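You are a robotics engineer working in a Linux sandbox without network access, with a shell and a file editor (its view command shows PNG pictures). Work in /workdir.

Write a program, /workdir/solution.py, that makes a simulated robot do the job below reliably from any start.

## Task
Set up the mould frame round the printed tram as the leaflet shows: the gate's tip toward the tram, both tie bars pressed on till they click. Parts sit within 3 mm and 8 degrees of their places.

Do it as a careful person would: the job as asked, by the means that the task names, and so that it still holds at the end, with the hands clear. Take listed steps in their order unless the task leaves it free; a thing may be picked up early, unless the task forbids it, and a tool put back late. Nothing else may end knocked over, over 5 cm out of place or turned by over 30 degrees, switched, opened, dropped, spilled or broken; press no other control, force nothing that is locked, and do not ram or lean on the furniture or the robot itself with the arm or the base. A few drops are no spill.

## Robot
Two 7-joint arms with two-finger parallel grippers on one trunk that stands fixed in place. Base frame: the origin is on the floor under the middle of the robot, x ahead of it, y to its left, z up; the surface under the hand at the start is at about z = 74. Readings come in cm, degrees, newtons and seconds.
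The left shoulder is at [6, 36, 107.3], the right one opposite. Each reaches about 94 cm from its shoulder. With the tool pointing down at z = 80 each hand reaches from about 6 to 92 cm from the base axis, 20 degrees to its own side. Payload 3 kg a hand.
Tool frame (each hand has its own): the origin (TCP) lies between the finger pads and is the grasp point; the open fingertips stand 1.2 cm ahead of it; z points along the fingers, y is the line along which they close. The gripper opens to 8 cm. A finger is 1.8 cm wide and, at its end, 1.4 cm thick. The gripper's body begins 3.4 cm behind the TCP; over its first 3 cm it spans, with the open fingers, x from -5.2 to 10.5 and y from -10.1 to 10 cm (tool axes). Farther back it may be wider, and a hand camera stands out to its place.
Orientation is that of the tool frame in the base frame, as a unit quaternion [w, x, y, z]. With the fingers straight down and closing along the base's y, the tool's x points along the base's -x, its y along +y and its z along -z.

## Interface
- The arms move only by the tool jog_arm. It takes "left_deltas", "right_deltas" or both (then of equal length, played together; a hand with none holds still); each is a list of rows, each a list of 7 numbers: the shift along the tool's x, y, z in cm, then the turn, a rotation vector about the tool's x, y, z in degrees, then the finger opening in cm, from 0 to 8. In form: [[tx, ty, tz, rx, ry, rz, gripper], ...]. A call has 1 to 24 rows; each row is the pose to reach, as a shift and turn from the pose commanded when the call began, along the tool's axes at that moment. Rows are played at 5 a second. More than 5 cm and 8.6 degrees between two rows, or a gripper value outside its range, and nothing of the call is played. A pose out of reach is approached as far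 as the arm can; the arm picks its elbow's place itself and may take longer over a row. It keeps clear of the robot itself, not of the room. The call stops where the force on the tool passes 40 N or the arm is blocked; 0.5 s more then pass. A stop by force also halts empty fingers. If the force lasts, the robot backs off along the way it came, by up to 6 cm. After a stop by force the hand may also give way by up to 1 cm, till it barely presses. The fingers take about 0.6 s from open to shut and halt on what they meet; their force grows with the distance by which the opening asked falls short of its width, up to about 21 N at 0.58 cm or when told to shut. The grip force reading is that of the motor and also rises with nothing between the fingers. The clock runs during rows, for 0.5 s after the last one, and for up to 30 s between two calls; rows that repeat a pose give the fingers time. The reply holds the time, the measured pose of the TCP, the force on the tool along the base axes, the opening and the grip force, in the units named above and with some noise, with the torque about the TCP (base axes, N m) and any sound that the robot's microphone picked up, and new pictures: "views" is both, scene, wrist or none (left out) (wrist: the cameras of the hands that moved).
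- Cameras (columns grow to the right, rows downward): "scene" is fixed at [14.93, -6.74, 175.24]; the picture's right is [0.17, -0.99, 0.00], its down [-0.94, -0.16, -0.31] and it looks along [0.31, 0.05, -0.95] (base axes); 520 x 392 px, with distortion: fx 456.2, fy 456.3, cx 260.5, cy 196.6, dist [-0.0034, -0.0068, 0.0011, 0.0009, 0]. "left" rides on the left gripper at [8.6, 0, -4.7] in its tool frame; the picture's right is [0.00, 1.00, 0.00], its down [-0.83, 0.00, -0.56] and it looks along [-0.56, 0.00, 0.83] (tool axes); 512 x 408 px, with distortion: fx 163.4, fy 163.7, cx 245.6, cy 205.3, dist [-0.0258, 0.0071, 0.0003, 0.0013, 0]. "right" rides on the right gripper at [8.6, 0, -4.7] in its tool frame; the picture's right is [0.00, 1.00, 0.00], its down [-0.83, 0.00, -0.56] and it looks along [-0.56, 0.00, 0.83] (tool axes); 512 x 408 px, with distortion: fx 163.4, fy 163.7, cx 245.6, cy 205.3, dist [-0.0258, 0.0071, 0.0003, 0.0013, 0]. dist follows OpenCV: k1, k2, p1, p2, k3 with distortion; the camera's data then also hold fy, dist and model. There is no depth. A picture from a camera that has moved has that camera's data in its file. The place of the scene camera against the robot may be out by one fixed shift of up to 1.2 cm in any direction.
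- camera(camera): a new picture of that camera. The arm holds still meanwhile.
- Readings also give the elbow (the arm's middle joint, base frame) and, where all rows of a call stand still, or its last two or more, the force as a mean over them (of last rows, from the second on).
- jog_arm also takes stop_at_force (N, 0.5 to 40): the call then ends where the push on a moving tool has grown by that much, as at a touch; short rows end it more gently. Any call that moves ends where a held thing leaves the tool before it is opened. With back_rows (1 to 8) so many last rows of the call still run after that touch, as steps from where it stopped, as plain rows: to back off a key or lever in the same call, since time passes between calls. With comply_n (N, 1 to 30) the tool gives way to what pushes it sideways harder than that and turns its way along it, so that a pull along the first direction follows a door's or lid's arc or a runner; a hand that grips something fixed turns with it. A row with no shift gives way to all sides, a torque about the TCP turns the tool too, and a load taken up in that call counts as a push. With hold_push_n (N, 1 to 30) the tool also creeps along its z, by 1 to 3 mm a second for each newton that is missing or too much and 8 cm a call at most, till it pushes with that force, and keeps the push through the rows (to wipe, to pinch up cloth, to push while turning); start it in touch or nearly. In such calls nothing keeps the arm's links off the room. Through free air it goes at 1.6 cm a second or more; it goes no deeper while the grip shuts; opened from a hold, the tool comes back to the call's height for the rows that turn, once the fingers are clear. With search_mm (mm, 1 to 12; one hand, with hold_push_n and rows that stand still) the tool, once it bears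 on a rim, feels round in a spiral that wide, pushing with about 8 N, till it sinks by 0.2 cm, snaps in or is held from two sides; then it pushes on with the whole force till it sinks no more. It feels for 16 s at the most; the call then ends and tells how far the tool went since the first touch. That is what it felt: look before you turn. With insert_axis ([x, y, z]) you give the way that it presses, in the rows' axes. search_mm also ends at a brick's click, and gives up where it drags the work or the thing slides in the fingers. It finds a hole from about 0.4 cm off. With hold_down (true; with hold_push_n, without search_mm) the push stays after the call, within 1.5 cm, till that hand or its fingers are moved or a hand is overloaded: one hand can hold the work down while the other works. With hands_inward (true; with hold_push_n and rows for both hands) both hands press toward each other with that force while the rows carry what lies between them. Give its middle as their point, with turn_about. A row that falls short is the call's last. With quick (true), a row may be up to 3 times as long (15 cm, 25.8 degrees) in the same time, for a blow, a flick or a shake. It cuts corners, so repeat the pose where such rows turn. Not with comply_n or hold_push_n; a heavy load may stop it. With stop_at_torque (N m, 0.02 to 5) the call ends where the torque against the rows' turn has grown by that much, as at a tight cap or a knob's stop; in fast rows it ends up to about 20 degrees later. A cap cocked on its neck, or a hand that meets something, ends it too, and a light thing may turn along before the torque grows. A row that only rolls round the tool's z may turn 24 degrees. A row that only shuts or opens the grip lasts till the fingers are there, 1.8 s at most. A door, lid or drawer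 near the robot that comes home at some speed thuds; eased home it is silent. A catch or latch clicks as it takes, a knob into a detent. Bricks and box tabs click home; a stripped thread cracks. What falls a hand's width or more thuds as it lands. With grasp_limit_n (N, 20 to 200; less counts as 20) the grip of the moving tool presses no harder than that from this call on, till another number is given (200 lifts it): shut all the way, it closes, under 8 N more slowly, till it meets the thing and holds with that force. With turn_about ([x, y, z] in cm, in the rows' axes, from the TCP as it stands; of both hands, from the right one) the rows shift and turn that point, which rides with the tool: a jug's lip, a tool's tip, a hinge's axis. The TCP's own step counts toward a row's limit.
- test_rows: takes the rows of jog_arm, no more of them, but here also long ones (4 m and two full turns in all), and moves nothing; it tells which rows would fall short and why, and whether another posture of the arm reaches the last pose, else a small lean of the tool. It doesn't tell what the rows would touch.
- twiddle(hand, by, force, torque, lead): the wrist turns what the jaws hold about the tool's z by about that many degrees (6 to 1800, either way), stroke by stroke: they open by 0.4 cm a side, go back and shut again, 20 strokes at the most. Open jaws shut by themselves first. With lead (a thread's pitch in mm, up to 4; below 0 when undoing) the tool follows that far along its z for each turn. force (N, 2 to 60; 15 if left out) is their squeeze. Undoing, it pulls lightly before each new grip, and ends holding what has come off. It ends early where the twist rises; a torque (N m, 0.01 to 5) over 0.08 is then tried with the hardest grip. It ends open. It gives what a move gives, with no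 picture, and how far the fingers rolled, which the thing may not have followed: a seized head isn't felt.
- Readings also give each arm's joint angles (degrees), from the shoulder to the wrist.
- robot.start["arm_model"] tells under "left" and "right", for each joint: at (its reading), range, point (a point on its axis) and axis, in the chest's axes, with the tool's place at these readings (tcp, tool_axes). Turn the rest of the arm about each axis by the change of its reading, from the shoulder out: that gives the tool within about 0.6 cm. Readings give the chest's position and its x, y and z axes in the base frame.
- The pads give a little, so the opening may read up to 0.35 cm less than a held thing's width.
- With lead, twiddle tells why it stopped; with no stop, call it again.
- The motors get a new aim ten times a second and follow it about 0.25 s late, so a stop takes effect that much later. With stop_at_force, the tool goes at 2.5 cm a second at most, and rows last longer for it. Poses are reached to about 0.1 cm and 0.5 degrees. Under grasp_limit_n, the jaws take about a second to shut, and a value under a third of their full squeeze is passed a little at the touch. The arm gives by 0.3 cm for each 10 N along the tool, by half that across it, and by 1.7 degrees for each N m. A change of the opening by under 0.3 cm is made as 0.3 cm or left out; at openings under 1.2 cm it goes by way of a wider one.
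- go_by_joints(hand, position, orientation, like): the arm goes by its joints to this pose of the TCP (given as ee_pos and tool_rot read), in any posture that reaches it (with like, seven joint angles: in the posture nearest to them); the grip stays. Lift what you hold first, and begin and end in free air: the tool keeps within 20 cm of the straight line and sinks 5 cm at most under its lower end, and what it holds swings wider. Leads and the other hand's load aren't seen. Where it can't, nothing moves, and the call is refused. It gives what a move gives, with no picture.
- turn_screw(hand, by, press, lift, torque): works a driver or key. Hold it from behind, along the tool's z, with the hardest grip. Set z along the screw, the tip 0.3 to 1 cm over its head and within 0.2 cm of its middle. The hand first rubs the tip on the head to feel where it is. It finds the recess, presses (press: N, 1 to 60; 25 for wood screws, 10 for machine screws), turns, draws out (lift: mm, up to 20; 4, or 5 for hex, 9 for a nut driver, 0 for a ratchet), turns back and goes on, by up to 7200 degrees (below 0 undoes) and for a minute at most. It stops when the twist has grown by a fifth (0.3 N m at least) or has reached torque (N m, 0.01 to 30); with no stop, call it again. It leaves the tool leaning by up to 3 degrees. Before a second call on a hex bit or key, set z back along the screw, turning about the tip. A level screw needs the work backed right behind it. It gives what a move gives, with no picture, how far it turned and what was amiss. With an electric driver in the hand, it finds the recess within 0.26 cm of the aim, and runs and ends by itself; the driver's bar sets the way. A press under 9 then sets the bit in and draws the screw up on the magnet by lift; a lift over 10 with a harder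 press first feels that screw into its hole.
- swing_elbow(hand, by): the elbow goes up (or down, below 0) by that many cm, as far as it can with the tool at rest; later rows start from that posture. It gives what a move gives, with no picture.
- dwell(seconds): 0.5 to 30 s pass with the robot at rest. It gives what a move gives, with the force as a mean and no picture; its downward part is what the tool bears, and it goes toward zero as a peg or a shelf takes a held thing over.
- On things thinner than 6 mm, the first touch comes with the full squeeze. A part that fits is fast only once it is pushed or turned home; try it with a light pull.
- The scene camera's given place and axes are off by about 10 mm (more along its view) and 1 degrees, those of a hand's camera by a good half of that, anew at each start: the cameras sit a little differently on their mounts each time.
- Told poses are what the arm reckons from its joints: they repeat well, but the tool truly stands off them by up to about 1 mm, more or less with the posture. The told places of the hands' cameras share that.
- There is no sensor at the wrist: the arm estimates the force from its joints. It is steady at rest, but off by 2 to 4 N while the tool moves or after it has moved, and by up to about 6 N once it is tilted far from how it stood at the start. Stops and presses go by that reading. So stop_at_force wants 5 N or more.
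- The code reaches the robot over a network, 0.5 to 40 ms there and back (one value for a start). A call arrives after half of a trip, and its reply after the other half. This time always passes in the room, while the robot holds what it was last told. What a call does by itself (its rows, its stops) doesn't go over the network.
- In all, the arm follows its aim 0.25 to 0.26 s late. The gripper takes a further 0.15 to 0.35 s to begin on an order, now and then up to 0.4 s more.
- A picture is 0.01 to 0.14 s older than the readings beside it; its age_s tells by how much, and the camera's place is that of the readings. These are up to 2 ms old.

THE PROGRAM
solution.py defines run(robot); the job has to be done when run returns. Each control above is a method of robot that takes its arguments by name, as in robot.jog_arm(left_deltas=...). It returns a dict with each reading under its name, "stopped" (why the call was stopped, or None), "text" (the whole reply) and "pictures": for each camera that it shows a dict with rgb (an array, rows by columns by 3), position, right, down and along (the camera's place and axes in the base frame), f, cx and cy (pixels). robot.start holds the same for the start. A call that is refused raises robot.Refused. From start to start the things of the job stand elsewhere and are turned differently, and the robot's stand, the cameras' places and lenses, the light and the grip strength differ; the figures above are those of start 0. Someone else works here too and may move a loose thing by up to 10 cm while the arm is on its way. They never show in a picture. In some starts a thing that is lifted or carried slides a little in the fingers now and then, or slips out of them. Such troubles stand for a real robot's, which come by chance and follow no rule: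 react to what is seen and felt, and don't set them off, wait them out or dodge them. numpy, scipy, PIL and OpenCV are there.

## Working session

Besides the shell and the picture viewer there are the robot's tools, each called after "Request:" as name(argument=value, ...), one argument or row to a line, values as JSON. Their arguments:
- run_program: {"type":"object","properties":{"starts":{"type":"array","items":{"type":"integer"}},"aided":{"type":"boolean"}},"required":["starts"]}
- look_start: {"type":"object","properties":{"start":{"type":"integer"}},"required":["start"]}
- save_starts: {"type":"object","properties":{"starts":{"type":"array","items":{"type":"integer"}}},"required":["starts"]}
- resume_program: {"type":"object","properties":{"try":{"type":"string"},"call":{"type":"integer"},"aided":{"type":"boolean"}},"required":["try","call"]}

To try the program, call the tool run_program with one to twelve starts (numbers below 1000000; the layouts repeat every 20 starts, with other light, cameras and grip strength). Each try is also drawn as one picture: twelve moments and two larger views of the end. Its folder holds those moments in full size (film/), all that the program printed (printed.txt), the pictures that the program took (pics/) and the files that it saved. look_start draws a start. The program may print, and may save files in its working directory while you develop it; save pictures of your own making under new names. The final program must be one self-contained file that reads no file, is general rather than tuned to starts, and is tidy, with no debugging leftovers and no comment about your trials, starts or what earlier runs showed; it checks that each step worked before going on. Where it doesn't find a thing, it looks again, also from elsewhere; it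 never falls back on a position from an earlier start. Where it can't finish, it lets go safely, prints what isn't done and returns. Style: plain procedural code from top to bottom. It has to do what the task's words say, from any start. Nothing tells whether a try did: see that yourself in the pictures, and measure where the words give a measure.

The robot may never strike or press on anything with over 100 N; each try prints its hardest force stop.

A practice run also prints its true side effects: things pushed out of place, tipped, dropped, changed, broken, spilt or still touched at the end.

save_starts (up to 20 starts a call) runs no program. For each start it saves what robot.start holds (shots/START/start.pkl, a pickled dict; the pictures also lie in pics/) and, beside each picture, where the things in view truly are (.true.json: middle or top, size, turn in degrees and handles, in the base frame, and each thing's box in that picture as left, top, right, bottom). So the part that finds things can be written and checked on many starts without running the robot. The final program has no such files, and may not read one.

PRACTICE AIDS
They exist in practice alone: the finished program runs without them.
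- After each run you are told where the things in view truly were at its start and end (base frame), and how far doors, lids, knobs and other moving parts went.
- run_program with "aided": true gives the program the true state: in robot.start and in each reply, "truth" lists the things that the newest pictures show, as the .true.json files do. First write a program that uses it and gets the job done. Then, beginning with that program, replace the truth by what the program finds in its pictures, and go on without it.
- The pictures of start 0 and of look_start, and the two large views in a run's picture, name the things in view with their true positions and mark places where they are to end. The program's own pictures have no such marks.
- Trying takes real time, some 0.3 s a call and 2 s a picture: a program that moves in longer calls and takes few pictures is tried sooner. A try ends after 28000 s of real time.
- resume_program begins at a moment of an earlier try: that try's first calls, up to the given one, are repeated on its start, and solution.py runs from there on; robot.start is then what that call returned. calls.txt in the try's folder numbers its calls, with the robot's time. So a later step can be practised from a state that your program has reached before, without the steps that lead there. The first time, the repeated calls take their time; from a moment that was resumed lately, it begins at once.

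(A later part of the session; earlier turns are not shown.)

```bash
cd /workdir; cat src/c_find.py src/d_room.py src/e_move.py
```

```text
# ---------------------------------------------------------------- finding things

COLOURS = {  # hue from and to, saturation from and to, brightness from and to
    "base": (195, 245, 0.14, 0.6, 0, 999),
    "mat": (30, 60, 0.085, 0.27, 55, 999),
    "block": (25, 40, 0.28, 0.58, 40, 999),
    "long wall": (190, 255, 0.15, 0.8, 50, 999),
    "short wall": (190, 255, 0.15, 0.8, 50, 999),
    "bed": (11, 26, 0.42, 1.1, 25, 999),
    "tram": (138, 180, 0.2, 0.62, 25, 999),
    "gate": (-15, 10.5, 0.42, 1.1, 25, 999),
    "cone": (37, 58, 0.45, 1.1, 35, 999),
    "tie bar": (-360, 360, -1, 0.3, -99, 76),
}
FAINT, CLEAR = 0.12, 0.25  # scores from which a thing counts as still there, and as newly found


def colour_map(view, kind):
    """How well each pixel matches the colour of a kind of thing, from 0 to 1."""
    if kind not in view.colours:
        hue0, hue1, pale, rich, dark, bright = COLOURS[kind]
        hue, saturation, value = cv2.split(cv2.cvtColor(cv2.GaussianBlur(view.image, (0, 0), 0.6), cv2.COLOR_RGB2HSV))
        hue = abs((hue - (hue0 + hue1) / 2 + 180) % 360 - 180)
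        margins = [((hue1 - hue0) / 2 - hue) / 6, (saturation - pale) / 0.1, (rich - saturation) / 0.1,
                   (value - dark) / 16, (bright - value) / 16]
        view.colours[kind] = np.clip(0.5 + np.min(margins, axis=0), 0, 1)
    return view.colours[kind]


def colour_at(kind, grid, views, others):
    """How well a grid of points matches a colour, over the views that show them, near ones first."""
    seen, evidence = 1e-12, 0.0
    for view in views:
        area = view.area.copy()
        for thing in others:
            area[silhouette(view, SHAPES[thing.kind].solids, thing.pose)] = 0
        pixels = project(view, grid)
        weight = sample(area, pixels, cv2.INTER_NEAREST) / ((grid - camera_pose(view)[:3, 3]) ** 2).sum(-1) ** 2
        seen, evidence = seen + weight, evidence + weight * sample(colour_map(view, kind), pixels)
    return (evidence / seen).astype(np.float32)


def footprint_peaks(kind, rest, views, others, middle, extent, count):
    """The poses near a point at which the footprint of a thing, resting so, best fills its colour."""
    cell, corners = 0.25, apply(rest, SHAPES[kind].corners)
    steps = np.arange(-extent, extent + cell, cell)
    height = min(corners[:, 2].max() / 2, 1.2)
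    grid = np.stack(np.meshgrid(middle[0] + steps, middle[1] + steps, [TABLE + height]), -1)[:, :, 0]
    evidence = colour_at(kind, grid, views, others)
    radius = int(np.hypot(corners[:, 0], corners[:, 1]).max() / cell) + 8
    yaws = np.arange(0, 360, 7.5)
    scores = []
    for yaw in yaws:
        inner = np.zeros((2 * radius + 1,) * 2, np.uint8)
        outline = apply(turn("z", yaw), corners)[:, :2] / cell + radius
        cv2.fillConvexPoly(inner, cv2.convexHull((outline * 16).astype(np.int32)), 1, cv2.LINE_8, 4)
        distance = cv2.distanceTransform(1 - inner, cv2.DIST_L2, 3) * cell
        ring = (distance > 0.4) & (distance < 1.6)
        scores.append(cv2.filter2D(evidence, -1, inner / inner.sum() - ring / ring.sum(), borderType=cv2.BORDER_CONSTANT))
    best, which = np.max(scores, axis=0), np.argmax(scores, axis=0)
    peaks = np.argwhere((best == ndimage.maximum_filter(best, 7)) & (best > 0.22))
    peaks = sorted(map(tuple, peaks), key=lambda cell_index: -best[cell_index])[:count]
    return [shift(*grid[at][:2], TABLE) @ turn("z", yaws[which[at]]) @ rest for at in peaks]


def colour_match(thing, views, others):
    """How much more of its colour shows on a thing than round it."""
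    skin = SHAPES[thing.kind].skin
    if "wall" in thing.kind:  # a clear wall is truly blue only along its top
        skin = skin * [1, 0, 0] + [0, 0, WALL - 0.2]
    points = apply(thing.pose, 0.75 * skin[::len(skin) // 150 + 1] + 0.25 * skin.mean(0))
    inside, outside = [], []
    for view in views:
        pixels = project(view, points)[None]
        shown = (sample(view.area, pixels, cv2.INTER_NEAREST)[0] > 0) & ~hidden(points, camera_pose(view)[:3, 3], others)
        if not shown.any():
            continue
        outline = silhouette(view, SHAPES[thing.kind].solids, thing.pose).astype(np.uint8)
        ring = cv2.dilate(outline, np.ones((11, 11), np.uint8)) > cv2.dilate(outline, np.ones((5, 5), np.uint8))
        for other in others:
            ring &= ~silhouette(view, SHAPES[other.kind].solids, other.pose)
        inside.append((sample(colour_map(view, thing.kind), pixels)[0][shown].mean(), shown.mean() * outline.sum()))
        outside.append(colour_map(view, thing.kind)[ring & (view.area > 0)])
    if sum(weight for _, weight in inside) < 12:
        return 0.0
    matches, weights = zip(*inside)
    return np.average(matches, weights=weights) - np.concatenate([[0], *outside]).mean()


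def spun(thing, angle):
    """The pose of a thing when it is turned on the spot."""
    shape = SHAPES[thing.kind]
    middle = shift(*apply(thing.pose, shape.skin.mean(0)))
    return middle @ turn("z", angle) @ inverse(middle) @ thing.pose


def best_fit(kind, pose, views, others):
    """Fits a thing from a rough pose, trying the ways round that look alike. Returns it with a score."""
    results = []
    for angle in {"bed": (0, 180), "gate": range(0, 360, 60)}.get(kind, (0,)):
        thing = make_thing(kind, spun(make_thing(kind, pose), angle))
        thing.pose, _ = fit(thing, views, others, (1, 1, 0, 0, 0, 15), (5, 4, 3, 2))
        thing.pose, support = fit(thing, views, others, (0.3, 0.3, 0.1, 0.5, 0.5, 5), (2, 1.5))
        thing.colour, thing.support = colour_match(thing, views, others), support
        thing.score = thing.colour * support
        results.append(thing)
    return max(results, key=lambda thing: thing.score)


def overlap(a, b):
    """Whether two things claim the same room."""
    shape = SHAPES[b.kind]
    local = apply(inverse(b.pose) @ a.pose, SHAPES[a.kind].skin)
    return np.mean(np.all((local > shape.low - 0.2) & (local < shape.high + 0.2), axis=1)) > 0.3


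def find(kind, views, others, middle, extent, count, least=CLEAR):
    """The things of a kind that the views show near a point, best first."""
    found = [best_fit(kind, pose, views, others)
             for pose in footprint_peaks(kind, np.eye(4), views, others, middle, extent, count + 4)]
    kept = []
    for thing in sorted(found, key=lambda thing: -thing.score):
        if thing.score > least and not any(overlap(thing, other) for other in kept + others):
            kept.append(thing)
    return kept[:count]


def walls_in(block, views, others):
    """The walls that stand in the slots of the block."""
    slots = [shift(z=TABLE + BLOCK_FLOOR - block.pose[2, 3]) @ upright(block.pose) @ shift(0, y) for y in BLOCK_SLOTS]
    walls = [make_thing("short wall", pose) for pose in slots]
    for _ in range(2):
        for slot, pose in enumerate(slots):
            rest = [wall for wall in walls[:slot] + walls[slot + 1:] if wall]
            options = [make_thing(kind, pose) for kind in ("long wall", "short wall")]
            for wall in options:
                wall.pose, support = fit(wall, views, [block, *rest, *others], (0.5, 0.2, 0, 0, 0, 1), (4, 3, 2, 1.5),
                                         wall.pose)
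                wall.colour = colour_match(wall, views, [block, *rest, *others])
                wall.score = support * wall.colour
            best = max(options, key=lambda wall: wall.score)
            walls[slot] = best if best.score > FAINT else None
    return [wall for wall in walls if wall]


def find_rack(views, others, middle, extent):
    """The slotted block and the walls in it. The walls hide the block's ends, so their tops are lined up too."""
    offsets = np.arange(-3.5, 3.5, 0.1)
    tops = np.array([[[x, y + offset, BLOCK_FLOOR + WALL] for x in range(-2, 3) for y in BLOCK_SLOTS] for offset in offsets])
    racks = []
    for block in find("block", views, others, middle, extent, 10, FAINT):
        blue = colour_at("short wall", apply(block.pose, tops), views, others).mean(1)
        if blue.max() < 0.15:
            racks.append([block])
            continue
        lined_up = best_fit("block", block.pose @ shift(0, offsets[blue.argmax()]), views, others)
        racks += [[option, *walls_in(option, views, others)] for option in (block, lined_up)]
    rack = max(racks, key=lambda rack: sum(thing.score for thing in rack), default=[])
    return rack if sum(thing.score for thing in rack) > 0.45 else []


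# ---------------------------------------------------------------- room for the hand

CELL, MAP_CORNER, MAP_SIZE = 0.1, np.array([15.0, -65.0]), (900, 1300)
MARGINS = (0.1, 0.2, 0.4, 0.8)
SQUEEZE = 6.5  # the cost of going by the bare surroundings, whose map is about 1 cm too wide
CROWDING = (SQUEEZE, 4.0, 1.5, 0.3, 0.0)


def stereo_points(view, neighbours):
    """Points above the table on which a view and its neighbours agree, found by sweeping a level plane."""
    def straighten(source):
        fx, fy, cx, cy, *distortion = source.lens
        matrix = np.array([[fx, 0, cx], [0, fy, cy], [0, 0, 1]])
        grey = cv2.GaussianBlur(source.image.mean(2), (0, 0), 0.8)
        grey = cv2.undistort(np.where(source.area > 0, grey, -1e4).astype(np.float32), matrix, np.array(distortion))
        return grey, camera_pose(source)[:3, :3] @ np.linalg.inv(matrix), camera_pose(source)[:3, 3]

    def mean(image):
        return cv2.blur(image, (9, 9))

    grey, rays, eye = straighten(view)
    spread = np.sqrt(np.maximum(mean(grey ** 2) - mean(grey) ** 2, 1))
    others = [straighten(source) for source in neighbours]
    drops = 1 / np.linspace(1 / (eye[2] - TABLE + 2), 1 / 11, 110)
    scores = np.ones((len(drops), *grey.shape), np.float32)
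    for score, drop in zip(scores, drops):
        for other, other_rays, other_eye in others:
            warp = np.linalg.inv(other_rays) @ (rays - np.outer(eye - other_eye, rays[2]) / drop)
            moved = cv2.warpPerspective(other, warp, grey.shape[::-1], borderValue=-1e4,
                                        flags=cv2.INTER_LINEAR | cv2.WARP_INVERSE_MAP)
            likeness = mean(grey * moved) - mean(grey) * mean(moved)
            variance = (spread ** 2 + mean(moved ** 2) - mean(moved) ** 2) / 2
            np.minimum(score, np.where(mean(moved) > 0, likeness / np.maximum(variance, 1), 0), out=score)
    level, best = scores.argmax(0), scores.max(0)
    scores[abs(np.arange(len(drops), dtype=np.int16)[:, None, None] - level.astype(np.int16)) < 8] = 0
    sure = (best > 0.8) & (best > scores.max(0) + 0.1) & (spread > 4) & (mean(grey) > 0)
    agreeing = sum(np.roll(sure, step, (0, 1)) & (abs(np.roll(level, step, (0, 1)) - level) < 3)
                   for step in np.ndindex(5, 5))
    rows, columns = np.nonzero(sure & (agreeing > 14))
    directions = np.c_[columns, rows, np.ones(len(rows))] @ rays.T
    points = eye - directions * (drops[level[rows, columns]] / directions[:, 2])[:, None]
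    return points[(directions[:, 2] < -0.2) & (points[:, 2] > TABLE + 1.5)]


def map_cells(points):
    cells = ((points[..., :2] - MAP_CORNER) / CELL).round().astype(int)
    return tuple(np.clip(cells, 0, np.array(MAP_SIZE) - 1).T)


def paint(heights, things):
    """Raises a height map to the tops of things."""
    heights = heights.copy()
    solids = [apply(thing.pose, solid) for thing in things for solid in SHAPES[thing.kind].solids]
    layer = np.zeros(MAP_SIZE, np.float32)
    for solid in sorted(solids, key=lambda solid: solid[:, 2].max()):
        outline = ((solid[:, :2] - MAP_CORNER) / CELL * 16)[:, ::-1].astype(np.int32)
        cv2.fillConvexPoly(layer, cv2.convexHull(outline), float(solid[:, 2].max() - TABLE), cv2.LINE_8, 4)
    return np.maximum(heights, layer)


def widen(heights, margin):
    size = 2 * round(margin / CELL) + 1
    return cv2.dilate(heights, cv2.getStructuringElement(cv2.MORPH_ELLIPSE, (size, size)))


def map_surroundings(points, views, things):
    """The heights of whatever stands about and is none of the known things, and where the mat lies."""
    axes = [corner + 0.5 * (np.arange(size // 5) + 0.4) for corner, size in zip(MAP_CORNER, MAP_SIZE)]
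    grid = np.stack(np.meshgrid(*axes, [TABLE], indexing="ij"), -1)[:, :, 0]
    mat = cv2.resize(colour_at("mat", grid, views, things), MAP_SIZE[::-1]) > 0.6
    known = widen(paint(np.zeros(MAP_SIZE, np.float32), things), 2.0) > 0
    _, which, counts = np.unique((points / 1.2).round(), axis=0, return_inverse=True, return_counts=True)
    points = points[(counts[which.ravel()] > 5) & ~(mat | known)[map_cells(points)]]
    heights = np.zeros(MAP_SIZE, np.float32)
    np.maximum.at(heights, map_cells(points), points[:, 2] - TABLE)
    heights = cv2.morphologyEx(heights, cv2.MORPH_CLOSE, np.ones((31, 31), np.uint8))
    heights = np.maximum(heights, cv2.morphologyEx(heights * (heights > 9), cv2.MORPH_CLOSE, np.ones((1, 131), np.uint8)))
    patches, _ = ndimage.label(cv2.erode(mat.astype(np.uint8), np.ones((11, 11), np.uint8)))
    largest = patches == np.argmax(np.bincount(patches.ravel())[1:]) + 1
    mat = cv2.fillConvexPoly(np.zeros(MAP_SIZE, np.uint8), cv2.convexHull(cv2.findNonZero(largest.astype(np.uint8))), 1)
    return np.maximum(widen(heights, 0.2), widen(heights * (heights > 9), 0.8)), mat > 0


def make_room(things):
    """Height maps of everything: a bare one, then one widened by each of the margins."""
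    bare = paint(-widen(-job.surroundings, 1.0), things)
    heights = paint(job.surroundings, things)
    return [widen(bare, MARGINS[0])] + [widen(heights, margin) for margin in MARGINS]


def crowding(room, tool, opening, load=()):
    """The cost of how close the hand and its load come to anything at a pose, or on the way straight down to it."""
    fingers = FINGER_SKIN + np.sign(FINGER_SKIN) * [0, opening / 2, 0]
    points = apply(tool, np.vstack([fingers, BODY_SKIN, *load]))
    cells, height, least = map_cells(points), points[:, 2] - TABLE, np.inf
    for cost, heights in zip(CROWDING, room):
        if (height - heights[cells]).min() < 0.1:
            break
        least = cost
    return least


# ---------------------------------------------------------------- moving

def reading(hand, name):
    return np.array(job.reply[f"{hand}_{name}"], float)


def tool_pose(hand):
    pose = shift(*reading(hand, "ee_pos"))
    pose[:3, :3] = Rotation.from_quat(np.roll(reading(hand, "tool_rot"), -1)).as_matrix()
    return pose


def take_view(hand):
    picture = job.robot.camera(camera=hand)["pictures"][hand]
    view = make_view(hand, picture, tool_pose(hand), float(reading(hand, "grip_width")))
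    view.area = open_area(view)
    return view


def shoulder(hand):
    return np.array(job.robot.start["chest position"]) + job.robot.start["arm_model"][hand]["point"][1]


def heading(hand, pose):
    """The tool's turn about the vertical, and how far that is from the middle of the wrist's range."""
    x, y, _ = pose[:3, 3] - shoulder(hand)
    middle = np.degrees(np.arctan2(y, x)) - 45 * SIDE[hand]
    _, _, sine, cosine = Rotation.from_matrix((pose @ DOWN)[:3, :3]).as_quat()
    roll = (2 * np.degrees(np.arctan2(sine, cosine)) - middle + 180) % 360 - 180
    return middle + roll, roll


def spare_reach(hand, pose):
    """How much farther the arm could stretch from this pose of the tool."""
    axis = pose[:3, 2]
    arm = pose[:3, 3] - 20.7 * axis - shoulder(hand)
    return 71.9 - np.hypot(arm @ axis, np.linalg.norm(np.cross(arm, axis)) - 8.8)


def path(hand, start, goal, stride=4.0):
    """Poses on a straight line, turning the way round that the wrist can."""
    yaws = [heading(hand, pose)[0] for pose in (start, goal)]
    if gap(start, goal)[1] < 20:
        yaws[1] = yaws[0] + (yaws[1] - yaws[0] + 180) % 360 - 180
    leans = [to_row(turn("z", -yaw) @ pose @ DOWN)[3:] for yaw, pose in zip(yaws, (start, goal))]
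    angle = abs(yaws[1] - yaws[0]) + np.linalg.norm(leans[1] - leans[0])
    count = int(max(gap(start, goal)[0] / stride, angle / 8)) + 1
    ends = [np.r_[pose[:3, 3], yaw, lean] for pose, yaw, lean in zip((start, goal), yaws, leans)]
    return [shift(*step[:3]) @ turn("z", step[3]) @ from_row([0, 0, 0, *step[4:]]) @ DOWN
            for step in np.linspace(*ends, count + 1)[1:]]


def jog(hand, poses, **options):
    """Plays poses as rows. Returns why the arm stopped short, or None."""
    for first in range(0, len(poses), 20):
        batch = poses[first:first + 20]
        rows = [[*map(float, to_row(inverse(job.aim[hand]) @ pose)), float(job.opening[hand])] for pose in batch]
        job.reply = job.robot.jog_arm(**{f"{hand}_deltas": rows}, **options)
        job.aim[hand] = tool_pose(hand) if job.reply["stopped"] else batch[-1]
        job.clicks += "snap" in job.reply["text"].partition("heard:")[2]
        if job.load and (reading(job.load.hand, "grip_width") < 0.15 or "left the tool" in job.reply["text"]):
            job.load, job.focus = None, tool_pose(hand)[:2, 3]
            raise Setback("it slipped out of the fingers")
        if job.reply["stopped"]:
            return job.reply["stopped"]
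    return None


def move(hand, goal, stride=4.0):
    """Moves straight through free air."""
    for _ in range(3):
        stopped = jog(hand, path(hand, job.aim[hand], goal, stride) + [goal])
        check(not stopped, f"the arm was stopped ({stopped})")
        miss = to_row(inverse(goal) @ tool_pose(hand))
        if np.linalg.norm(miss[:3]) < 0.2 and np.linalg.norm(miss[3:]) < 1.0:
            job.aim[hand] = goal @ from_row(0.2 * miss)
            return
        job.aim[hand] = tool_pose(hand)
    check(np.linalg.norm(miss[:3]) < 1 and np.linalg.norm(miss[3:]) < 4, "the arm fell short of its aim")


def creep(hand, goal, force=8):
    """Moves slowly toward a pose till the tool gets there or meets something. Returns how far short it is."""
    jog(hand, path(hand, job.aim[hand], goal, 0.5) + [goal], stop_at_force=force)
    return gap(goal, tool_pose(hand))[0]


def lower(hand, goal):
    """Creeps down to a pose that should be free."""
    if creep(hand, goal) > 0.25:
        job.blocked.append(goal)
        raise Setback("the hand met something on its way down")


def set_opening(hand, opening):
    job.opening[hand] = opening
    jog(hand, [job.aim[hand]] * 3)
    return float(reading(hand, "grip_width"))


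def above(x, y, height):
    """The tool pointing down at a height over the table."""
    return shift(x, y, TABLE + height) @ DOWN


def parking(hand):
    return above(36, 48 * SIDE[hand], 30)


def travel(hand, goal, opening, lowest=12):
    """Goes to a pose over everything that stands in the way: up, across and straight down.
    The other hand makes way first, and the fingers take their new opening on the way across."""
    other = next(name for name in SIDE if name != hand)
    if gap(job.aim[other], parking(other))[0] > 2 and gap(goal, parking(hand))[0] > 2:
        travel(other, parking(other), 8.0, 24)
    room = make_room(job.things)
    load = [apply(job.load.in_hand, SHAPES[job.load.part.kind].skin)] if job.load else []
    for height in np.arange(lowest, 32, 2):
        ends = [shift(z=max(TABLE + height - pose[2, 3], 0)) @ pose for pose in (job.aim[hand], goal)]
        if not any(crowding(room, shift(z=-1.5) @ pose, 8, load) for pose in path(hand, *ends, 1.5)):
            break
    if gap(job.aim[hand], ends[0])[0] > 0.1:
        move(hand, ends[0])
    job.opening[hand] = opening
    move(hand, ends[1])
    if crowding(room, goal, opening) >= SQUEEZE:
        lower(hand, goal)
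    elif gap(ends[1], goal)[0] > 0.01:
        move(hand, goal)
```

```bash
cd /workdir; cat src/g_survey.py src/h_plan.py
```

```text
# ---------------------------------------------------------------- looking round

def view_from(hand, pose):
    travel(hand, pose, 8.0, pose[2, 3] - TABLE)
    return take_view(hand)


def sweep(hand, nearer):
    """Pictures from high up over this hand's half of the table."""
    inner = {"left": 8, "right": -2}[hand]
    stations = [(44, inner + 12 * SIDE[hand], 28)]
    stations += [(54 + 6 * (i % 2), inner + (24 - 6 * i) * SIDE[hand], 30) for i in range(5)]
    return [view_from(hand, above(x - nearer, y, height)) for x, y, height in stations]


def find_base(views):
    """Finds the base and, roughly, how the camera of these views sits on its hand."""
    hand, results = views[0].hand, []
    job.mount[hand] = np.eye(4)
    for pose in footprint_peaks("base", np.eye(4), views, [], (58, 0), 40, 6):
        for angle in (0, 180):
            job.mount[hand] = np.eye(4)
            base = make_thing("base", pose @ turn("z", angle))
            base.pose, support = fit(base, views, [], (1, 1, 0, 0, 0, 5), (8, 6, 4, 3, 2, 1.5), None, (0.5,) * 6)
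            arrow = apply(base.pose, np.array([[[9.25, 0, PLATE]]]))
            red = max(sample(colour_map(view, "gate"), project(view, arrow))[0, 0] for view in views)
            results.append((support + 0.1 * red, base, job.mount[hand]))
    score, base, job.mount[hand] = max(results, key=lambda result: result[0], default=(0, None, np.eye(4)))
    check(score > 0.55, "the base is not to be seen")
    return base


def circle(hand, base):
    """Pictures of the base from the sides that the wrist can turn to."""
    views = []
    sides = [base.pose @ turn("z", angle) @ DOWN for angle in (0, 90, 180, 270)]
    for side in sorted(sides, key=lambda pose: heading(hand, pose)[1] * -SIDE[hand]):
        for back, height in ((0, 11.5), (6, 15)):
            pose = shift(z=height) @ side @ shift(-back)
            if abs(heading(hand, pose)[1]) < 150 and spare_reach(hand, pose) > 1:
                move(hand, pose)
                views.append(take_view(hand))
    return views


def calibrate(hand, base, views, high_views):
    """Learns from views of the base, taken from several sides, how the camera truly sits on the hand.
    The high views leave open how far the camera and the base are both shifted, so such shifts are tried."""
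    rough_pose, rough_mount, told = base.pose, job.mount[hand], high_views[0].told
    for offset in sorted(itertools.product((0, 0.7, -0.7, 1.4, -1.4), repeat=2), key=np.linalg.norm):
        base.pose, job.mount[hand] = shift(*offset) @ rough_pose, inverse(told) @ shift(*offset) @ told @ rough_mount
        for reaches in ((12, 10, 8, 6, 4, 3), (3, 2, 2, 1.5, 1.5)):
            base.pose, _ = fit(base, views + high_views[::2], [], (1, 1, 0, 0, 0, 2), reaches, None, (0.7,) * 6)
            for view in views + high_views:
                view.area = open_area(view)
        if min(fit(base, [view], [], (0,) * 6, (1.5,))[1] for view in views) > 0.5:
            job.base[hand] = base.pose
            return
    raise Setback("the base does not look as it should")


def loose(kind):
    return [thing for thing in job.things if thing.kind == kind and thing.place is None]


def besides(part):
    return [thing for thing in job.things if thing is not part]


def find_missing(views, middle, extent):
    """Adds to the known things those that are missing and show near a point."""
    if not loose("block"):
        job.things += find_rack(views, job.things, middle, extent)
    for kind in ("bed", "tram", "gate", "cone", "tie bar"):
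        missing = len(PLACES[kind]) - sum(thing.kind == kind for thing in job.things)
        if missing:
            job.things += find(kind, views, job.things, middle, extent, missing)


def survey(nearer):
    """Learns where the base, the parts and the obstacles are."""
    views, points = [], []
    for hand in ("right", "left"):
        high = sweep(hand, nearer)
        base = find_base(high)
        calibrate(hand, base, circle(hand, base), high)
        views += high
        points += [stereo_points(high[i], [high[i - 1], high[i + 1]]) for i in range(2, len(high) - 1)]
    job.things = [base]
    find_missing(views, (58, 0), 42)
    job.surroundings, job.mat = map_surroundings(np.vstack(points), views, job.things)


def refit(thing, views):
    """Sharpens the pose of a resting thing. Returns how well the views show it there."""
    others = besides(thing)
    trial = make_thing(thing.kind, thing.pose)
    free = thing.kind != "cone"
    trial.pose, _ = fit(trial, views, others, (0.5, 0.5, 0.05, 0.3, 0.3, 5 * free), (6, 4, 3))
    trial.pose, support = fit(trial, views, others, (0.2, 0.2, 0.05, 0.5, 0.5, 2 * free), (2, 1.5, 1.5))
    score = support * colour_match(trial, views, others)
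    if score > FAINT:
        thing.pose = trial.pose
    return score


def look_again(points):
    """Takes new pictures round some points and brings what is known of the loose things there up to date."""
    views = []
    for x, y in points:
        hand = "left" if y > 0 else "right"
        views += [view_from(hand, above(np.clip(x + dx, 36, 66), np.clip(y + dy, -42, 42), 26))
                  for dx, dy in ((-4, -8), (8, 0), (-4, 8))]
    middle = np.mean(points, axis=0)
    extent = 16 + abs(points - middle).max()
    for thing in job.things[1:]:
        near = abs(thing.pose[:2, 3] - middle).max() < extent
        if near and thing.place is None and refit(thing, views) <= FAINT:
            job.things = besides(thing)
    rack = loose("block") + loose("long wall") + loose("short wall")
    whole = len(loose("block")) + sum("wall" in thing.kind for thing in job.things) == 5
    if not whole and all(abs(block.pose[:2, 3] - middle).max() < extent for block in loose("block")):
        job.things = [thing for thing in job.things if not any(thing is piece for piece in rack)]
    find_missing(views, middle, extent + 6)


# ---------------------------------------------------------------- choosing a grasp

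GRIPS = {  # heights of the grasp point over the part's foot, its offsets along the part, the turns that look alike
    "bed": ((1.45, 1.9, 2.3), (0, 1.5, 3, 4.5), (0,)),
    "cone": ((1.35, 1.55, 1.75), (0, 0.45), range(0, 360, 15)),
    "tram": ((1.9, 2.2, 2.55), (0, 0.8, 1.6), (0, 180)),
    "gate": ((1.9, 2.2, 2.55), (0,), (0,)),
    "long wall": ((4.55, 5.0), (0, 1, 2), (0, 180)),
    "short wall": ((4.55, 5.0), (0, 0.6), (0, 180)),
    "tie bar": ((1.35, 1.6, 1.9), (0, 1, 2, 3.1), (0, 180)),
}
DETOUR_COST = 2.5


@functools.cache
def grasp_options(kind):
    """The ways to hold a part, cheapest first. Grip is the tool's pose on the part as the fingers come down,
    hold once they are shut: a part that is taken askew turns between them, and must be set down again."""
    heights, offsets, alike = GRIPS[kind]
    skews = (0,) if kind == "cone" or "wall" in kind else (0, 15, -15, 30, -30) + (45, -45) * (kind == "tie bar")
    options = []
    for yaw in sorted({0, 180, *alike, *((90, 270) if kind in ("tram", "gate") else ())}):
        crosswise = kind != "cone" and yaw % 180 > 0
        width = np.ptp(apply(turn("z", -yaw), SHAPES[kind].corners)[:, 1])
        along = {0} if crosswise else {*offsets, *(-x for x in offsets)}
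        for offset, height, lean, skew in itertools.product(along, heights, (0, 10, -10, 20, -20, 30, 40), skews):
            spot = shift(-0.99 * (kind == "gate" and crosswise)) @ turn("z", yaw) @ shift(offset, 0, height)
            hold, grip = (spot @ turn("z", angle) @ turn("y", lean) @ DOWN for angle in (0, skew))
            span = (width + (1.8 + 0.03 * abs(lean)) * abs(np.sin(np.radians(skew)))) / np.cos(np.radians(skew))
            for spare in (1.4, 0.8):
                cost = (2 * abs(offset) / max(*offsets, 0.1) + 2 * (height - heights[0]) + 0.07 * abs(lean)
                        + 0.6 * (spare < 1) + 1.5 * crosswise + 0.04 * abs(skew))
                if span + spare <= 8 and not (skew and crosswise):
                    options.append(SimpleNamespace(cost=cost, grip=grip, hold=hold, width=width, span=span,
                                                   opening=max(span + spare, 1.3),
                                                   direct=not skew and not (kind == "gate" and crosswise)))
    return sorted(options, key=lambda option: option.cost)


def posture_cost(hand, tool):
    """How awkward a pose of the tool is for an arm, the more so where the hand has been blocked before."""
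    roll, reach, over = abs(heading(hand, tool)[1]), spare_reach(hand, tool), -SIDE[hand] * tool[1, 3]
    if roll > 162 or reach < 0.8 or over > 24:
        return np.inf
    blocked = sum(apart(tool, pose) < 1.2 and gap(tool, pose)[1] < 13 for pose in job.blocked)
    return 0.002 * roll + 0.03 * max(roll - 130, 0) + 0.15 * max(5 - reach, 0) + 0.01 * max(over + 5, 0) + 3 * blocked


def release_opening(option):
    return max(option.width + 0.7, 1.3)


def sight_cost(kind, pose, grip):
    """How much of a part the base would hide from the camera of the hand that holds it."""
    eye = apply(pose @ grip, np.array([8.6, 0, -4.7]))
    return 1.5 * hidden(apply(shift(z=0.7) @ pose, SHAPES[kind].corners[::3]), eye, job.things[:1]).mean()


def best_goal(kind, hand, option, goals, room, limit):
    """The cheapest of the goals at which a part held so can be set down, with its cost."""
    best = limit, None
    for cost, goal in sorted(((posture_cost(hand, goal @ option.grip), goal) for goal in goals), key=lambda c: c[0]):
        if cost < best[0]:
            cost += 0.2 * crowding(room, goal @ option.grip, release_opening(option))
        if cost < best[0]:
            cost += sight_cost(kind, goal, option.grip)
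        if cost < best[0]:
            best = cost, goal
    return best


def plan_grasp(part, place, room, limit):
    """The best hand and grasp for a part, if one costs less than the limit.
    Its goal is None where the part must first be set down in the open."""
    goals = [job.things[0].pose @ place @ turn("z", angle) for angle in GRIPS[part.kind][2]]
    detour = np.inf if "wall" in part.kind else DETOUR_COST
    best = None
    for option in grasp_options(part.kind):
        least = option.cost + (0 if option.direct else detour)
        if least >= limit:
            continue
        tool = upright(part.pose) @ option.grip
        costs = {hand: posture_cost(hand, tool) for hand in SIDE}
        if least + min(costs.values()) >= limit:
            continue
        extra = crowding(room, tool, option.opening)
        if least + min(costs.values()) + extra >= limit:
            continue
        extra += sight_cost(part.kind, part.pose, option.grip)
        if not option.direct:
            extra += 10 * np.mean(room[0][map_cells(apply(tool @ inverse(option.hold), SHAPES[part.kind].skin))] > 0)
        for hand in SIDE:
            cost = option.cost + costs[hand] + extra
            if cost < limit:
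                onward, goal = best_goal(part.kind, hand, option, goals * option.direct, room,
                                         min(detour, limit - cost + 0.01))
                if cost + onward < limit:
                    limit = cost + onward
                    best = SimpleNamespace(**{**vars(option), "cost": limit}, part=part, hand=hand, goal=goal)
    return best


def free_steps(part, place, room):
    """Straight slides over the table that bring a part to where it can be grasped, best first."""
    outline = apply(part.pose, SHAPES[part.kind].skin)
    steps = []
    for angle in np.radians(np.arange(0, 360, 15)):
        way = np.array([np.cos(angle), np.sin(angle), 0])
        touching = np.inf
        for distance in np.arange(0, 15.1, 0.5):
            cells = map_cells(outline + way * distance)
            before, touching = touching, np.count_nonzero(room[0][cells])
            if touching > before or not on_table(part.pose[:3, 3] + way * distance):
                break
            if distance in (2, 3.5, 5, 7, 9.5, 12, 15) and not room[-2][cells].any():
                plan = plan_grasp(make_thing(part.kind, shift(*way * distance) @ part.pose), place, room, 3.6)
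                if plan:
                    steps.append((plan.cost + 0.25 * distance, way * distance))
    return sorted(steps, key=lambda step: step[0])


def on_table(point):
    """Whether a point lies on the mat or close by it."""
    return any(job.mat[map_cells(point + offset)] for offset in rect(-2.5, 2.5, -2.5, 2.5, 0))


def plan_push(part, place, room, limit):
    """The best way to push a part, from the side with the closed fingertips, to where it can be grasped."""
    corners = apply(part.pose, SHAPES[part.kind].corners)
    corners = corners[corners[:, 2] < TABLE + 0.8] if part.kind == "gate" else corners
    faces = ConvexHull(corners[:, :2] - part.pose[:2, 3]).equations
    best, beside_part = SimpleNamespace(cost=limit, hand=None), make_room([part])
    for step_cost, step in free_steps(part, place, room):
        way = unit(step)
        face = faces[np.argmax(faces[:, :2] @ way[:2] / faces[:, 2])]
        inward, slant = np.r_[-face[:2], 0], -face[:2] @ way[:2]
        contact = part.pose[:3, 3] + way * face[2] / slant
        if slant < 0.8:
            continue
        for lean, yaw in itertools.product((0, 15, -15, 30, 45), range(0, 360, 15)):
            cost = step_cost + 8 * (1 - slant) + 0.05 * abs(lean)
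            if cost >= best.cost:
                break
            tool = turn("z", np.degrees(np.arctan2(inward[1], inward[0])) + yaw) @ turn("y", lean) @ DOWN
            tips = apply(tool, FINGER_SKIN)
            tool = shift(z=0.4 - tips[:, 2].min()) @ tool
            tips = apply(tool, FINGER_SKIN)
            tips = tips[tips[:, 2] < SHAPES[part.kind].high[2]]
            leading = tips[tips @ inward > (tips @ inward).max() - 0.04].mean(0)
            tool = shift(*(contact - leading)[:2], TABLE) @ tool
            start, end = shift(*-0.35 * inward) @ tool, shift(*step) @ tool
            posture, hand = min((max(posture_cost(hand, start), posture_cost(hand, end)), hand) for hand in SIDE)
            cost += posture + 0.5 * (yaw % 90 > 0) + 3 * max(leading[2] - 0.8, 0)
            tight = 0
            for pose in [end, start] + [shift(*step * share) @ tool for share in np.linspace(0, 1, 8)[:-1]]:
                if cost + tight < best.cost:
                    tight = max(tight, crowding(room, pose, 0))
            if cost + tight < best.cost and crowding(beside_part, start, 0) < np.inf:
                best = SimpleNamespace(cost=cost + tight, part=part, hand=hand, start=start, end=end)
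    return best if best.hand else None


def open_spot(load, place, room):
    """A pose on the bare mat to which a held part can be taken, and from which it can go to its place."""
    free = cv2.distanceTransform((job.mat & (room[1] == 0)).astype(np.uint8), cv2.DIST_L2, 5)[::20, ::20] * CELL
    best = np.inf, None
    for cell in np.argsort(-free, axis=None)[:24]:
        x, y = MAP_CORNER + np.array(np.unravel_index(cell, free.shape)) * 20 * CELL
        for yaw in range(0, 360, 45):
            pose = shift(x, y, TABLE) @ turn("z", yaw)
            cost = posture_cost(load.hand, pose @ load.hold) - 0.1 * free.flat[cell]
            if cost < best[0] and not room[-1][map_cells(apply(pose, SHAPES[load.part.kind].skin))].any():
                cost += crowding(room, pose @ load.hold, load.opening)
                if cost < best[0]:
                    plan = plan_grasp(make_thing(load.part.kind, pose), place, room, min(best[0] - cost, DETOUR_COST))
                    best = min(best, (cost + (plan.cost if plan else 8), pose), key=lambda option: option[0])
    check(best[1] is not None, "there is no room to set it down")
    return best[1]


PLACES = {  # where the parts go, in the frame's axes
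    "bed": [shift(0, 0, PLATE)],
    "cone": [shift(u, v, PLATE + BED) for u, v in BED_STUDS],
    "tram": [shift(TRAM_POCKET, 0, PLATE + POCKET)],
    "gate": [shift(GATE_POCKET, 0, PLATE + POCKET)],
    "long wall": [shift(0, side * LONG_SLOT, PLATE) for side in (1, -1)],
    "short wall": [shift(side * SHORT_SLOT, 0, PLATE) @ turn("z", 90) for side in (1, -1)],
    "tie bar": [shift(side * SHORT_SLOT, 0, POST) @ turn("z", 90) for side in (1, -1)],
}
```

```bash
cd /workdir; cat src/k_pick.py src/y_run.py src/z_dev.py
```

```text
# ---------------------------------------------------------------- handling a loose part

def come_down(part, hand, tool, opening):
    """Brings the fingers down beside a part, checking on the way that it lies as was thought.
    Tool is the pose to reach, in the part's axes. Returns the picture taken on the way."""
    job.focus = part.pose[:2, 3]
    travel(hand, shift(z=7) @ upright(part.pose) @ tool, opening)
    before, view = part.pose, take_view(hand)
    score = refit(part, [view])
    for rival in find(part.kind, [view], besides(part), job.focus, 4, 1) if "wall" not in part.kind else ():
        if rival.score > score + 0.1:
            part.pose = rival.pose
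            raise Setback("it lies otherwise than it seemed to")
    check(score > FAINT and apart(before, part.pose) < 0.8, "it is not where it was seen")
    goal = upright(part.pose) @ tool
    move(hand, shift(z=7) @ goal)
    lower(hand, goal)
    return view


def pick(plan):
    """Grips a part and lifts it."""
    part, hand = plan.part, plan.hand
    views = [come_down(part, hand, plan.grip, plan.opening), take_view(hand)]
    before = part.pose
    check(refit(part, views) > FAINT and apart(before, part.pose) < 0.4, "it is not between the fingers")
    if not plan.width - 0.3 < set_opening(hand, 0) < plan.span + 0.2:
        set_opening(hand, plan.opening)
        raise Setback("the fingers did not shut on it")
    offset = to_row(inverse(tool_pose(hand)) @ part.pose @ plan.grip)
    plan.in_hand = from_row(offset * [1, 0, 1, 0, 1, 0]) @ inverse(plan.hold)
    job.things, job.load = besides(part), plan
    move(hand, shift(z=3) @ job.aim[hand], 1.0)


def push(plan):
    """Pushes a part over the table with the closed fingertips."""
    part, hand = plan.part, plan.hand
    start, end = (inverse(upright(part.pose)) @ pose for pose in (plan.start, plan.end))
    come_down(part, hand, start, 0)
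    start, end = (upright(part.pose) @ pose for pose in (start, end))
    job.things = besides(part)
    if creep(hand, end, 12) > 1:
        job.blocked.append(start)
    creep(hand, shift(*0.5 * unit(start[:3, 3] - end[:3, 3])) @ job.aim[hand])


def release(opening):
    hand, job.load = job.load.hand, None
    set_opening(hand, opening)
    move(hand, shift(z=7) @ tool_pose(hand), 2.0)


def set_down(place):
    """Sets the held part down in the open, or a wall back in its slot."""
    load = job.load
    if "wall" in load.part.kind:
        spot, tool = load.part.pose, load.part.pose @ inverse(load.in_hand)
    else:
        spot = open_spot(load, place, make_room(job.things))
        tool = spot @ load.hold
    travel(load.hand, shift(z=2.5) @ tool, 0, 6)
    creep(load.hand, shift(z=-0.3) @ tool, 6)
    job.focus = spot[:2, 3]
    release(load.opening)


# ---------------------------------------------------------------- putting a part in its place

ENTRY = {  # the height over its place at which a part can first meet the frame
    "bed": STUD - PLATE, "cone": 0.6, "tram": 0.5, "gate": 0.5,
    "long wall": STUD - PLATE, "short wall": STUD - PLATE, "tie bar": STUD - POST,
}


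def seen_place(view, kind, place, others):
    """Where a view shows a place to be: by the base, and for the parts that go on the bed, by the bed."""
    base = make_thing("base", job.base[view.hand])
    base.pose, _ = fit(base, [view], others[1:], (0.15, 0.15, 0.1, 0.2, 0.2, 0.3), (4, 3, 2, 1.5))
    if kind not in ("cone", "tram", "gate"):
        return upright(base.pose @ place)
    bed = make_thing("bed", base.pose @ PLACES["bed"][0])
    rest = [base] + [thing for thing in others[1:] if thing.kind != "bed"]
    bed.pose, _ = fit(bed, [view], rest, (0.1, 0.1, 0.05, 0.1, 0.1, 0.3), (3, 2, 1.5))
    return upright(bed.pose @ inverse(PLACES["bed"][0]) @ place)


def seen_in_hand(view, load):
    """Where a view shows the held part to be, which may have slid down between the fingers."""
    kind, pose = load.part.kind, view.tool @ load.in_hand
    best, merit = fit(make_thing(kind, pose), [view], job.things, (0.03, 0.05, 0.01, 0.2, 0.3, 0.4), (3, 2, 1.5), view.tool)
    merit += 0.05
    for drop in (0.25, 0.55, 0.85):
        trial = make_thing(kind, shift(z=-drop) @ pose)
        slid, support = fit(trial, [view], job.things, (0.005, 0.05, 0.3, 0.2, 0.1, 0.4), (5, 3, 2, 1.5), view.tool)
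        if support > merit and pose[2, 3] - slid[2, 3] > 0.1:
            best, merit = slid, support
    return best


def line_up(load, place):
    """Brings the held part to just over its place, by sight. Returns the tool's pose for the part in its place."""
    hand, kind = load.hand, load.part.kind
    target = job.base[hand] @ place
    travel(hand, shift(z=max(ENTRY[kind] + 2, 5)) @ target @ inverse(load.in_hand), 0, 10)
    for _ in range(2):
        view = take_view(hand)
        held = make_thing(kind, seen_in_hand(view, load))
        load.in_hand = inverse(view.tool) @ held.pose
        goal = seen_place(view, kind, place, job.things + [held]) @ inverse(load.in_hand)
        move(hand, shift(z=job.aim[hand][2, 3] - goal[2, 3]) @ goal)
        creep(hand, shift(z=ENTRY[kind] + 0.5) @ goal)
    return goal


def seat(load, goal):
    """Lowers the held part into its place, feeling for it where it catches. Returns whether it is home."""
    hand, kind = load.hand, load.part.kind
    down = [float(x) for x in -goal[2, :3]]
    if "wall" in kind and creep(hand, shift(z=POST - PLATE - 0.2) @ goal) < 0.4:
        for along in (0.15, -0.15, 0):
            jog(hand, [shift(z=POST - PLATE - 0.2) @ goal @ shift(along)] * 2)
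    if creep(hand, shift(z=-0.15) @ goal) > 0.42:
        jog(hand, [job.aim[hand]] * 5, hold_push_n=10, search_mm=2.5, insert_axis=down)
        job.aim[hand] = tool_pose(hand)
    height = tool_pose(hand)[2, 3] - goal[2, 3]
    if kind != "tie bar":
        return height < (1.0 if "wall" in kind else 0.28)
    clicks = job.clicks
    for force in (25, 30):
        if height < 0.65 and job.clicks == clicks:
            jog(hand, [job.aim[hand]] * 12, hold_push_n=force)
    return job.clicks > clicks


def in_place(part, view):
    """Whether a view shows a part sitting in its place."""
    others = besides(part)
    part.pose = seen_place(view, part.kind, part.place, others + [part])
    pose, support = fit(part, [view], others, (0.2, 0.2, 0.1, 2, 2, 2 * (part.kind != "cone")), (4, 3, 2, 1.5))
    distance, angle = gap(part.pose, pose)
    return support > 0.55 and distance < 0.3 and angle < 6


def put_in(load):
    """Puts the held part in its place, lets go and checks that it sits there."""
    hand, part = load.hand, load.part
    place = inverse(job.things[0].pose) @ load.goal
    for _ in range(2):
        goal = line_up(load, place)
        job.focus = goal[:2, 3]
        if seat(load, goal):
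            break
        creep(hand, shift(z=ENTRY[part.kind] + 0.5) @ goal)
    else:
        raise Setback("it does not go in")
    release(release_opening(load))
    part.pose, part.place = load.goal, place
    job.things.append(part)
    for step in (0, 3, -6):
        if step:
            move(hand, shift(z=2) @ job.aim[hand] @ shift(-abs(step), step))
        if in_place(part, take_view(hand)):
            return
    job.things = besides(part)
    raise Setback("it does not sit in its place")


# ---------------------------------------------------------------- the job

def choose(kind, place):
    """The cheapest plan for any loose part of a kind: a grasp or, where that is awkward, a push. None if there is none."""
    best = None
    for planner in (plan_grasp, plan_push):
        for part in loose(kind):
            best = planner(part, place, make_room(besides(part)), best.cost if best else 20) or best
        if best and best.cost < 7:
            break
    return best


def fill(kind, place):
    """Gets a part of a kind into a place, looking again after each setback. Returns whether it is there."""
    everywhere = job.things[0].pose[:2, 3] + np.array([(-4, 22), (14, 14), (-8, 0), (14, -14), (-4, -22)])
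    for attempt in range(9):
        try:
            if job.load:
                set_down(place)
            if attempt:
                look_again(np.array([job.focus]))
            if not loose(kind) or attempt == 4:
                look_again(everywhere)
            check(loose(kind), "it is not to be seen")
            job.focus = loose(kind)[0].pose[:2, 3]
            plan = choose(kind, place)
            check(plan, "there is no room for the hand beside it")
            if hasattr(plan, "end"):
                push(plan)
                continue
            pick(plan)
            if plan.goal is not None:
                put_in(plan)
                return True
        except (Setback, job.robot.Refused) as setback:
            print(f"{kind}: {setback}")
    return False


def withdraw(place):
    """Sets down whatever is held and takes both hands clear."""
    for _ in range(3):
        try:
            if job.load:
                set_down(place)
            for hand in sorted(SIDE, key=lambda hand: gap(job.aim[hand], parking(hand))[0]):
                travel(hand, parking(hand), 8.0, 24)
            return
        except (Setback, job.robot.Refused) as setback:
            print(f"withdrawing: {setback}")


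def run(robot):
    job.robot, job.reply = robot, robot.start
    job.aim = {hand: tool_pose(hand) for hand in SIDE}
    job.opening = {hand: 8.0 for hand in SIDE}
    job.mount = {hand: np.eye(4) for hand in SIDE}
    job.base, job.things, job.blocked, job.clicks = {}, [], [], 0
    job.surroundings, job.load = np.zeros(MAP_SIZE, np.float32), None
    steps = [(kind, place) for kind, places in PLACES.items() for place in places]
    for nearer in (0, 5, -4):
        try:
            survey(nearer)
            break
        except (Setback, robot.Refused) as setback:
            print(f"survey: {setback}")
    if job.things:
        job.focus = job.things[0].pose[:2, 3]
        while steps and fill(*steps[0]):
            steps.pop(0)
    withdraw(steps[0][1] if steps else None)
    print("Not done: " + ", ".join(kind for kind, _ in steps) if steps else "The mould frame is set up.")


# ======== development hooks (not part of the final program)
import pickle as _pk, time as _tm, sys as _sys, re as _re, builtins as _bi
np.set_printoptions(suppress=True, linewidth=200, precision=2)
_n = [0]; _calls = [0]; _fits = []
_logf = open('log.txt', 'w')
def _names():
    f = _sys._getframe(3); names = []
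    while f and len(names) < 2:
        if f.f_code.co_name[0] not in '<_' and f.f_code.co_name not in ('fit', 'jog', 'wrapped'): names.append(f.f_code.co_name)
        f = f.f_back
    return names
def _log(*a):
    _bi.print('#%d' % _calls[0], '<'.join(_names()), *a, file=_logf, flush=True)
def print(*a):
    _log('PRINT', *a); _bi.print(*a)
def _show(T): return '(%.2f %.2f %.2f|%.1f t%.1f)' % (*T[:3, 3], np.degrees(np.arctan2(T[1, 0], T[0, 0])), np.degrees(np.arccos(min(1, abs(T[2, 2])))))
_make_view = make_view
def make_view(hand, picture, tool, opening):
    v = _make_view(hand, picture, tool, opening)
    v.n = _n[0]; _n[0] += 1
    p = {k: x for k, x in picture.items() if k != 'rgb'}
    p['png'] = cv2.imencode('.png', picture['rgb'])[1]
    p['load'] = job.load and (job.load.part.kind, job.load.in_hand); p['call'] = _calls[0]
    _pk.dump((hand, p, tool, opening, [(t.kind, t.pose, t.place) for t in job.things]), open('view%03d.pkl' % v.n, 'wb'))
    return v
_fit = fit; _slides = []
def fit(thing, views, others, spread, reaches, frame=None, *a, **k):
    T, s = _fit(thing, views, others, spread, reaches, frame, *a, **k)
    who = _sys._getframe(1).f_code.co_name
    if who == 'seen_in_hand': _slides.append((s, T))
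    elif who not in ('best_fit', 'walls_in', 'find_base'):
        F = shift(*thing.pose[:3, 3]) if frame is None else frame
        _fits.append((thing.kind, thing.pose, T, [v.n for v in views], [(t.kind, t.pose) for t in others], spread, reaches, frame))
        _log('fit%d' % (len(_fits) - 1), thing.kind, 'v%d' % views[-1].n, _show(T), 'd', to_row(inverse(F) @ T @ inverse(thing.pose) @ F), 's%.2f' % s)
    return T, s
_seen = seen_in_hand
def seen_in_hand(view, load):
    _slides.clear(); T = _seen(view, load)
    d = lambda T: to_row(inverse(view.tool) @ T @ inverse(load.in_hand))
    s1, T1 = max(_slides[1:] or _slides, key=lambda x: x[0])
    _fits.append((load.part.kind, view.tool @ load.in_hand, T, [view.n], [(t.kind, t.pose) for t in job.things]))
    _log('HAND fit%d' % (len(_fits) - 1), load.part.kind, 'v%d' % view.n, 'H0 %.2f' % _slides[0][0], d(_slides[0][1])[[0, 1, 5]], 'H1 %.2f' % s1, d(T1)[[0, 2, 4]], '' if T is _slides[0][1] else 'SLID %s' % d(T)[[0, 2, 4]])
    return T
_jog = jog
def jog(hand, poses, **o):
    r = None
    try:
        r = _jog(hand, poses, **o)
        return r
    finally:
        snd = [l for l in job.reply['text'].split('\n') if l.strip() and not _re.match(r'time|left_|right_|chest|stopped|stops so|.*joints allow', l)]
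        if o or r or snd or _sys._getframe(1).f_code.co_name != 'move':
            why = _re.sub(r'stopped in row \d+ \(\w+ hand\): ', '', job.reply['stopped'] or '')
            _log('jog', hand[0], ' '.join('%s=%s' % (k[:6], x) for k, x in o.items() if k != 'insert_axis'), _show(tool_pose(hand)), 'miss', tool_pose(hand)[:3, 3] - poses[-1][:3, 3], 'F', reading(hand, 'wrist_force'), 'w%.2f' % reading(hand, 'grip_width'), 'TOUCH' if 'as much as' in why else why[:110], snd or '')
def _wrap(name, text):
    f = globals()[name]
    def wrapped(*a, **k):
        t = _tm.process_time(); r = f(*a, **k); t = _tm.process_time() - t
        s = text(r, *a)
        if s: _log(name.upper(), s, '%.0fs' % t if t > 2 else '')
        return r
    globals()[name] = wrapped
def _plan(p, kind, *a):
    if not p: return kind + ' NONE ' + ' '.join(_show(t.pose) for t in loose(kind))
    if hasattr(p, 'grip'): return '%s %s %s cost %.1f grip %s open %.1f %s' % (kind, _show(p.part.pose), p.hand, p.cost, _show(p.grip), p.opening, 'RELAY' if p.goal is None else '')
    return '%s %s %s cost %.1f PUSH %s to %s' % (kind, _show(p.part.pose), p.hand, p.cost, _show(p.start), _show(p.end))
_wrap('choose', _plan)
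_wrap('refit', lambda r, t, v: '%s %.2f' % (t.kind, r))
_wrap('in_place', lambda r, t, v: '%s %s' % (t.kind, r))
_wrap('find', lambda r, kind, *a: kind + ' ' + ' '.join('%s%.2f' % (_show(t.pose), t.score) for t in r))
_wrap('find_rack', lambda r, *a: 'rack ' + ' '.join('%s%s%.2f' % (t.kind[0], _show(t.pose) if t.kind == 'block' else '', t.score) for t in r))
_wrap('open_spot', lambda r, *a: _show(r))
class _Robot:
    def __init__(s, r): s.r = r; s.start = r.start; s.Refused = r.Refused
    def __getattr__(s, name):
        def call(**k):
            _calls[0] += 1
            r = getattr(s.r, name)(**k)
            _bi.print('#%d' % _calls[0], name, r.get('text'), file=_raw, flush=True)
            if r.get('truth') and name == 'camera': _truth[_n[0]] = r['truth']
            return r
        return call
_raw = open('raw.txt', 'w'); _truth = {}
_run = run
def run(robot):
    try:
        _run(_Robot(robot))
    finally:
        _pk.dump({k: x for k, x in vars(job).items() if k in ('mount', 'base')}, open('job.pkl', 'wb'))
        _pk.dump((_fits, _truth), open('fits.pkl', 'wb'))
        np.savez_compressed('maps.npz', s=job.surroundings, m=getattr(job, 'mat', 0))
```

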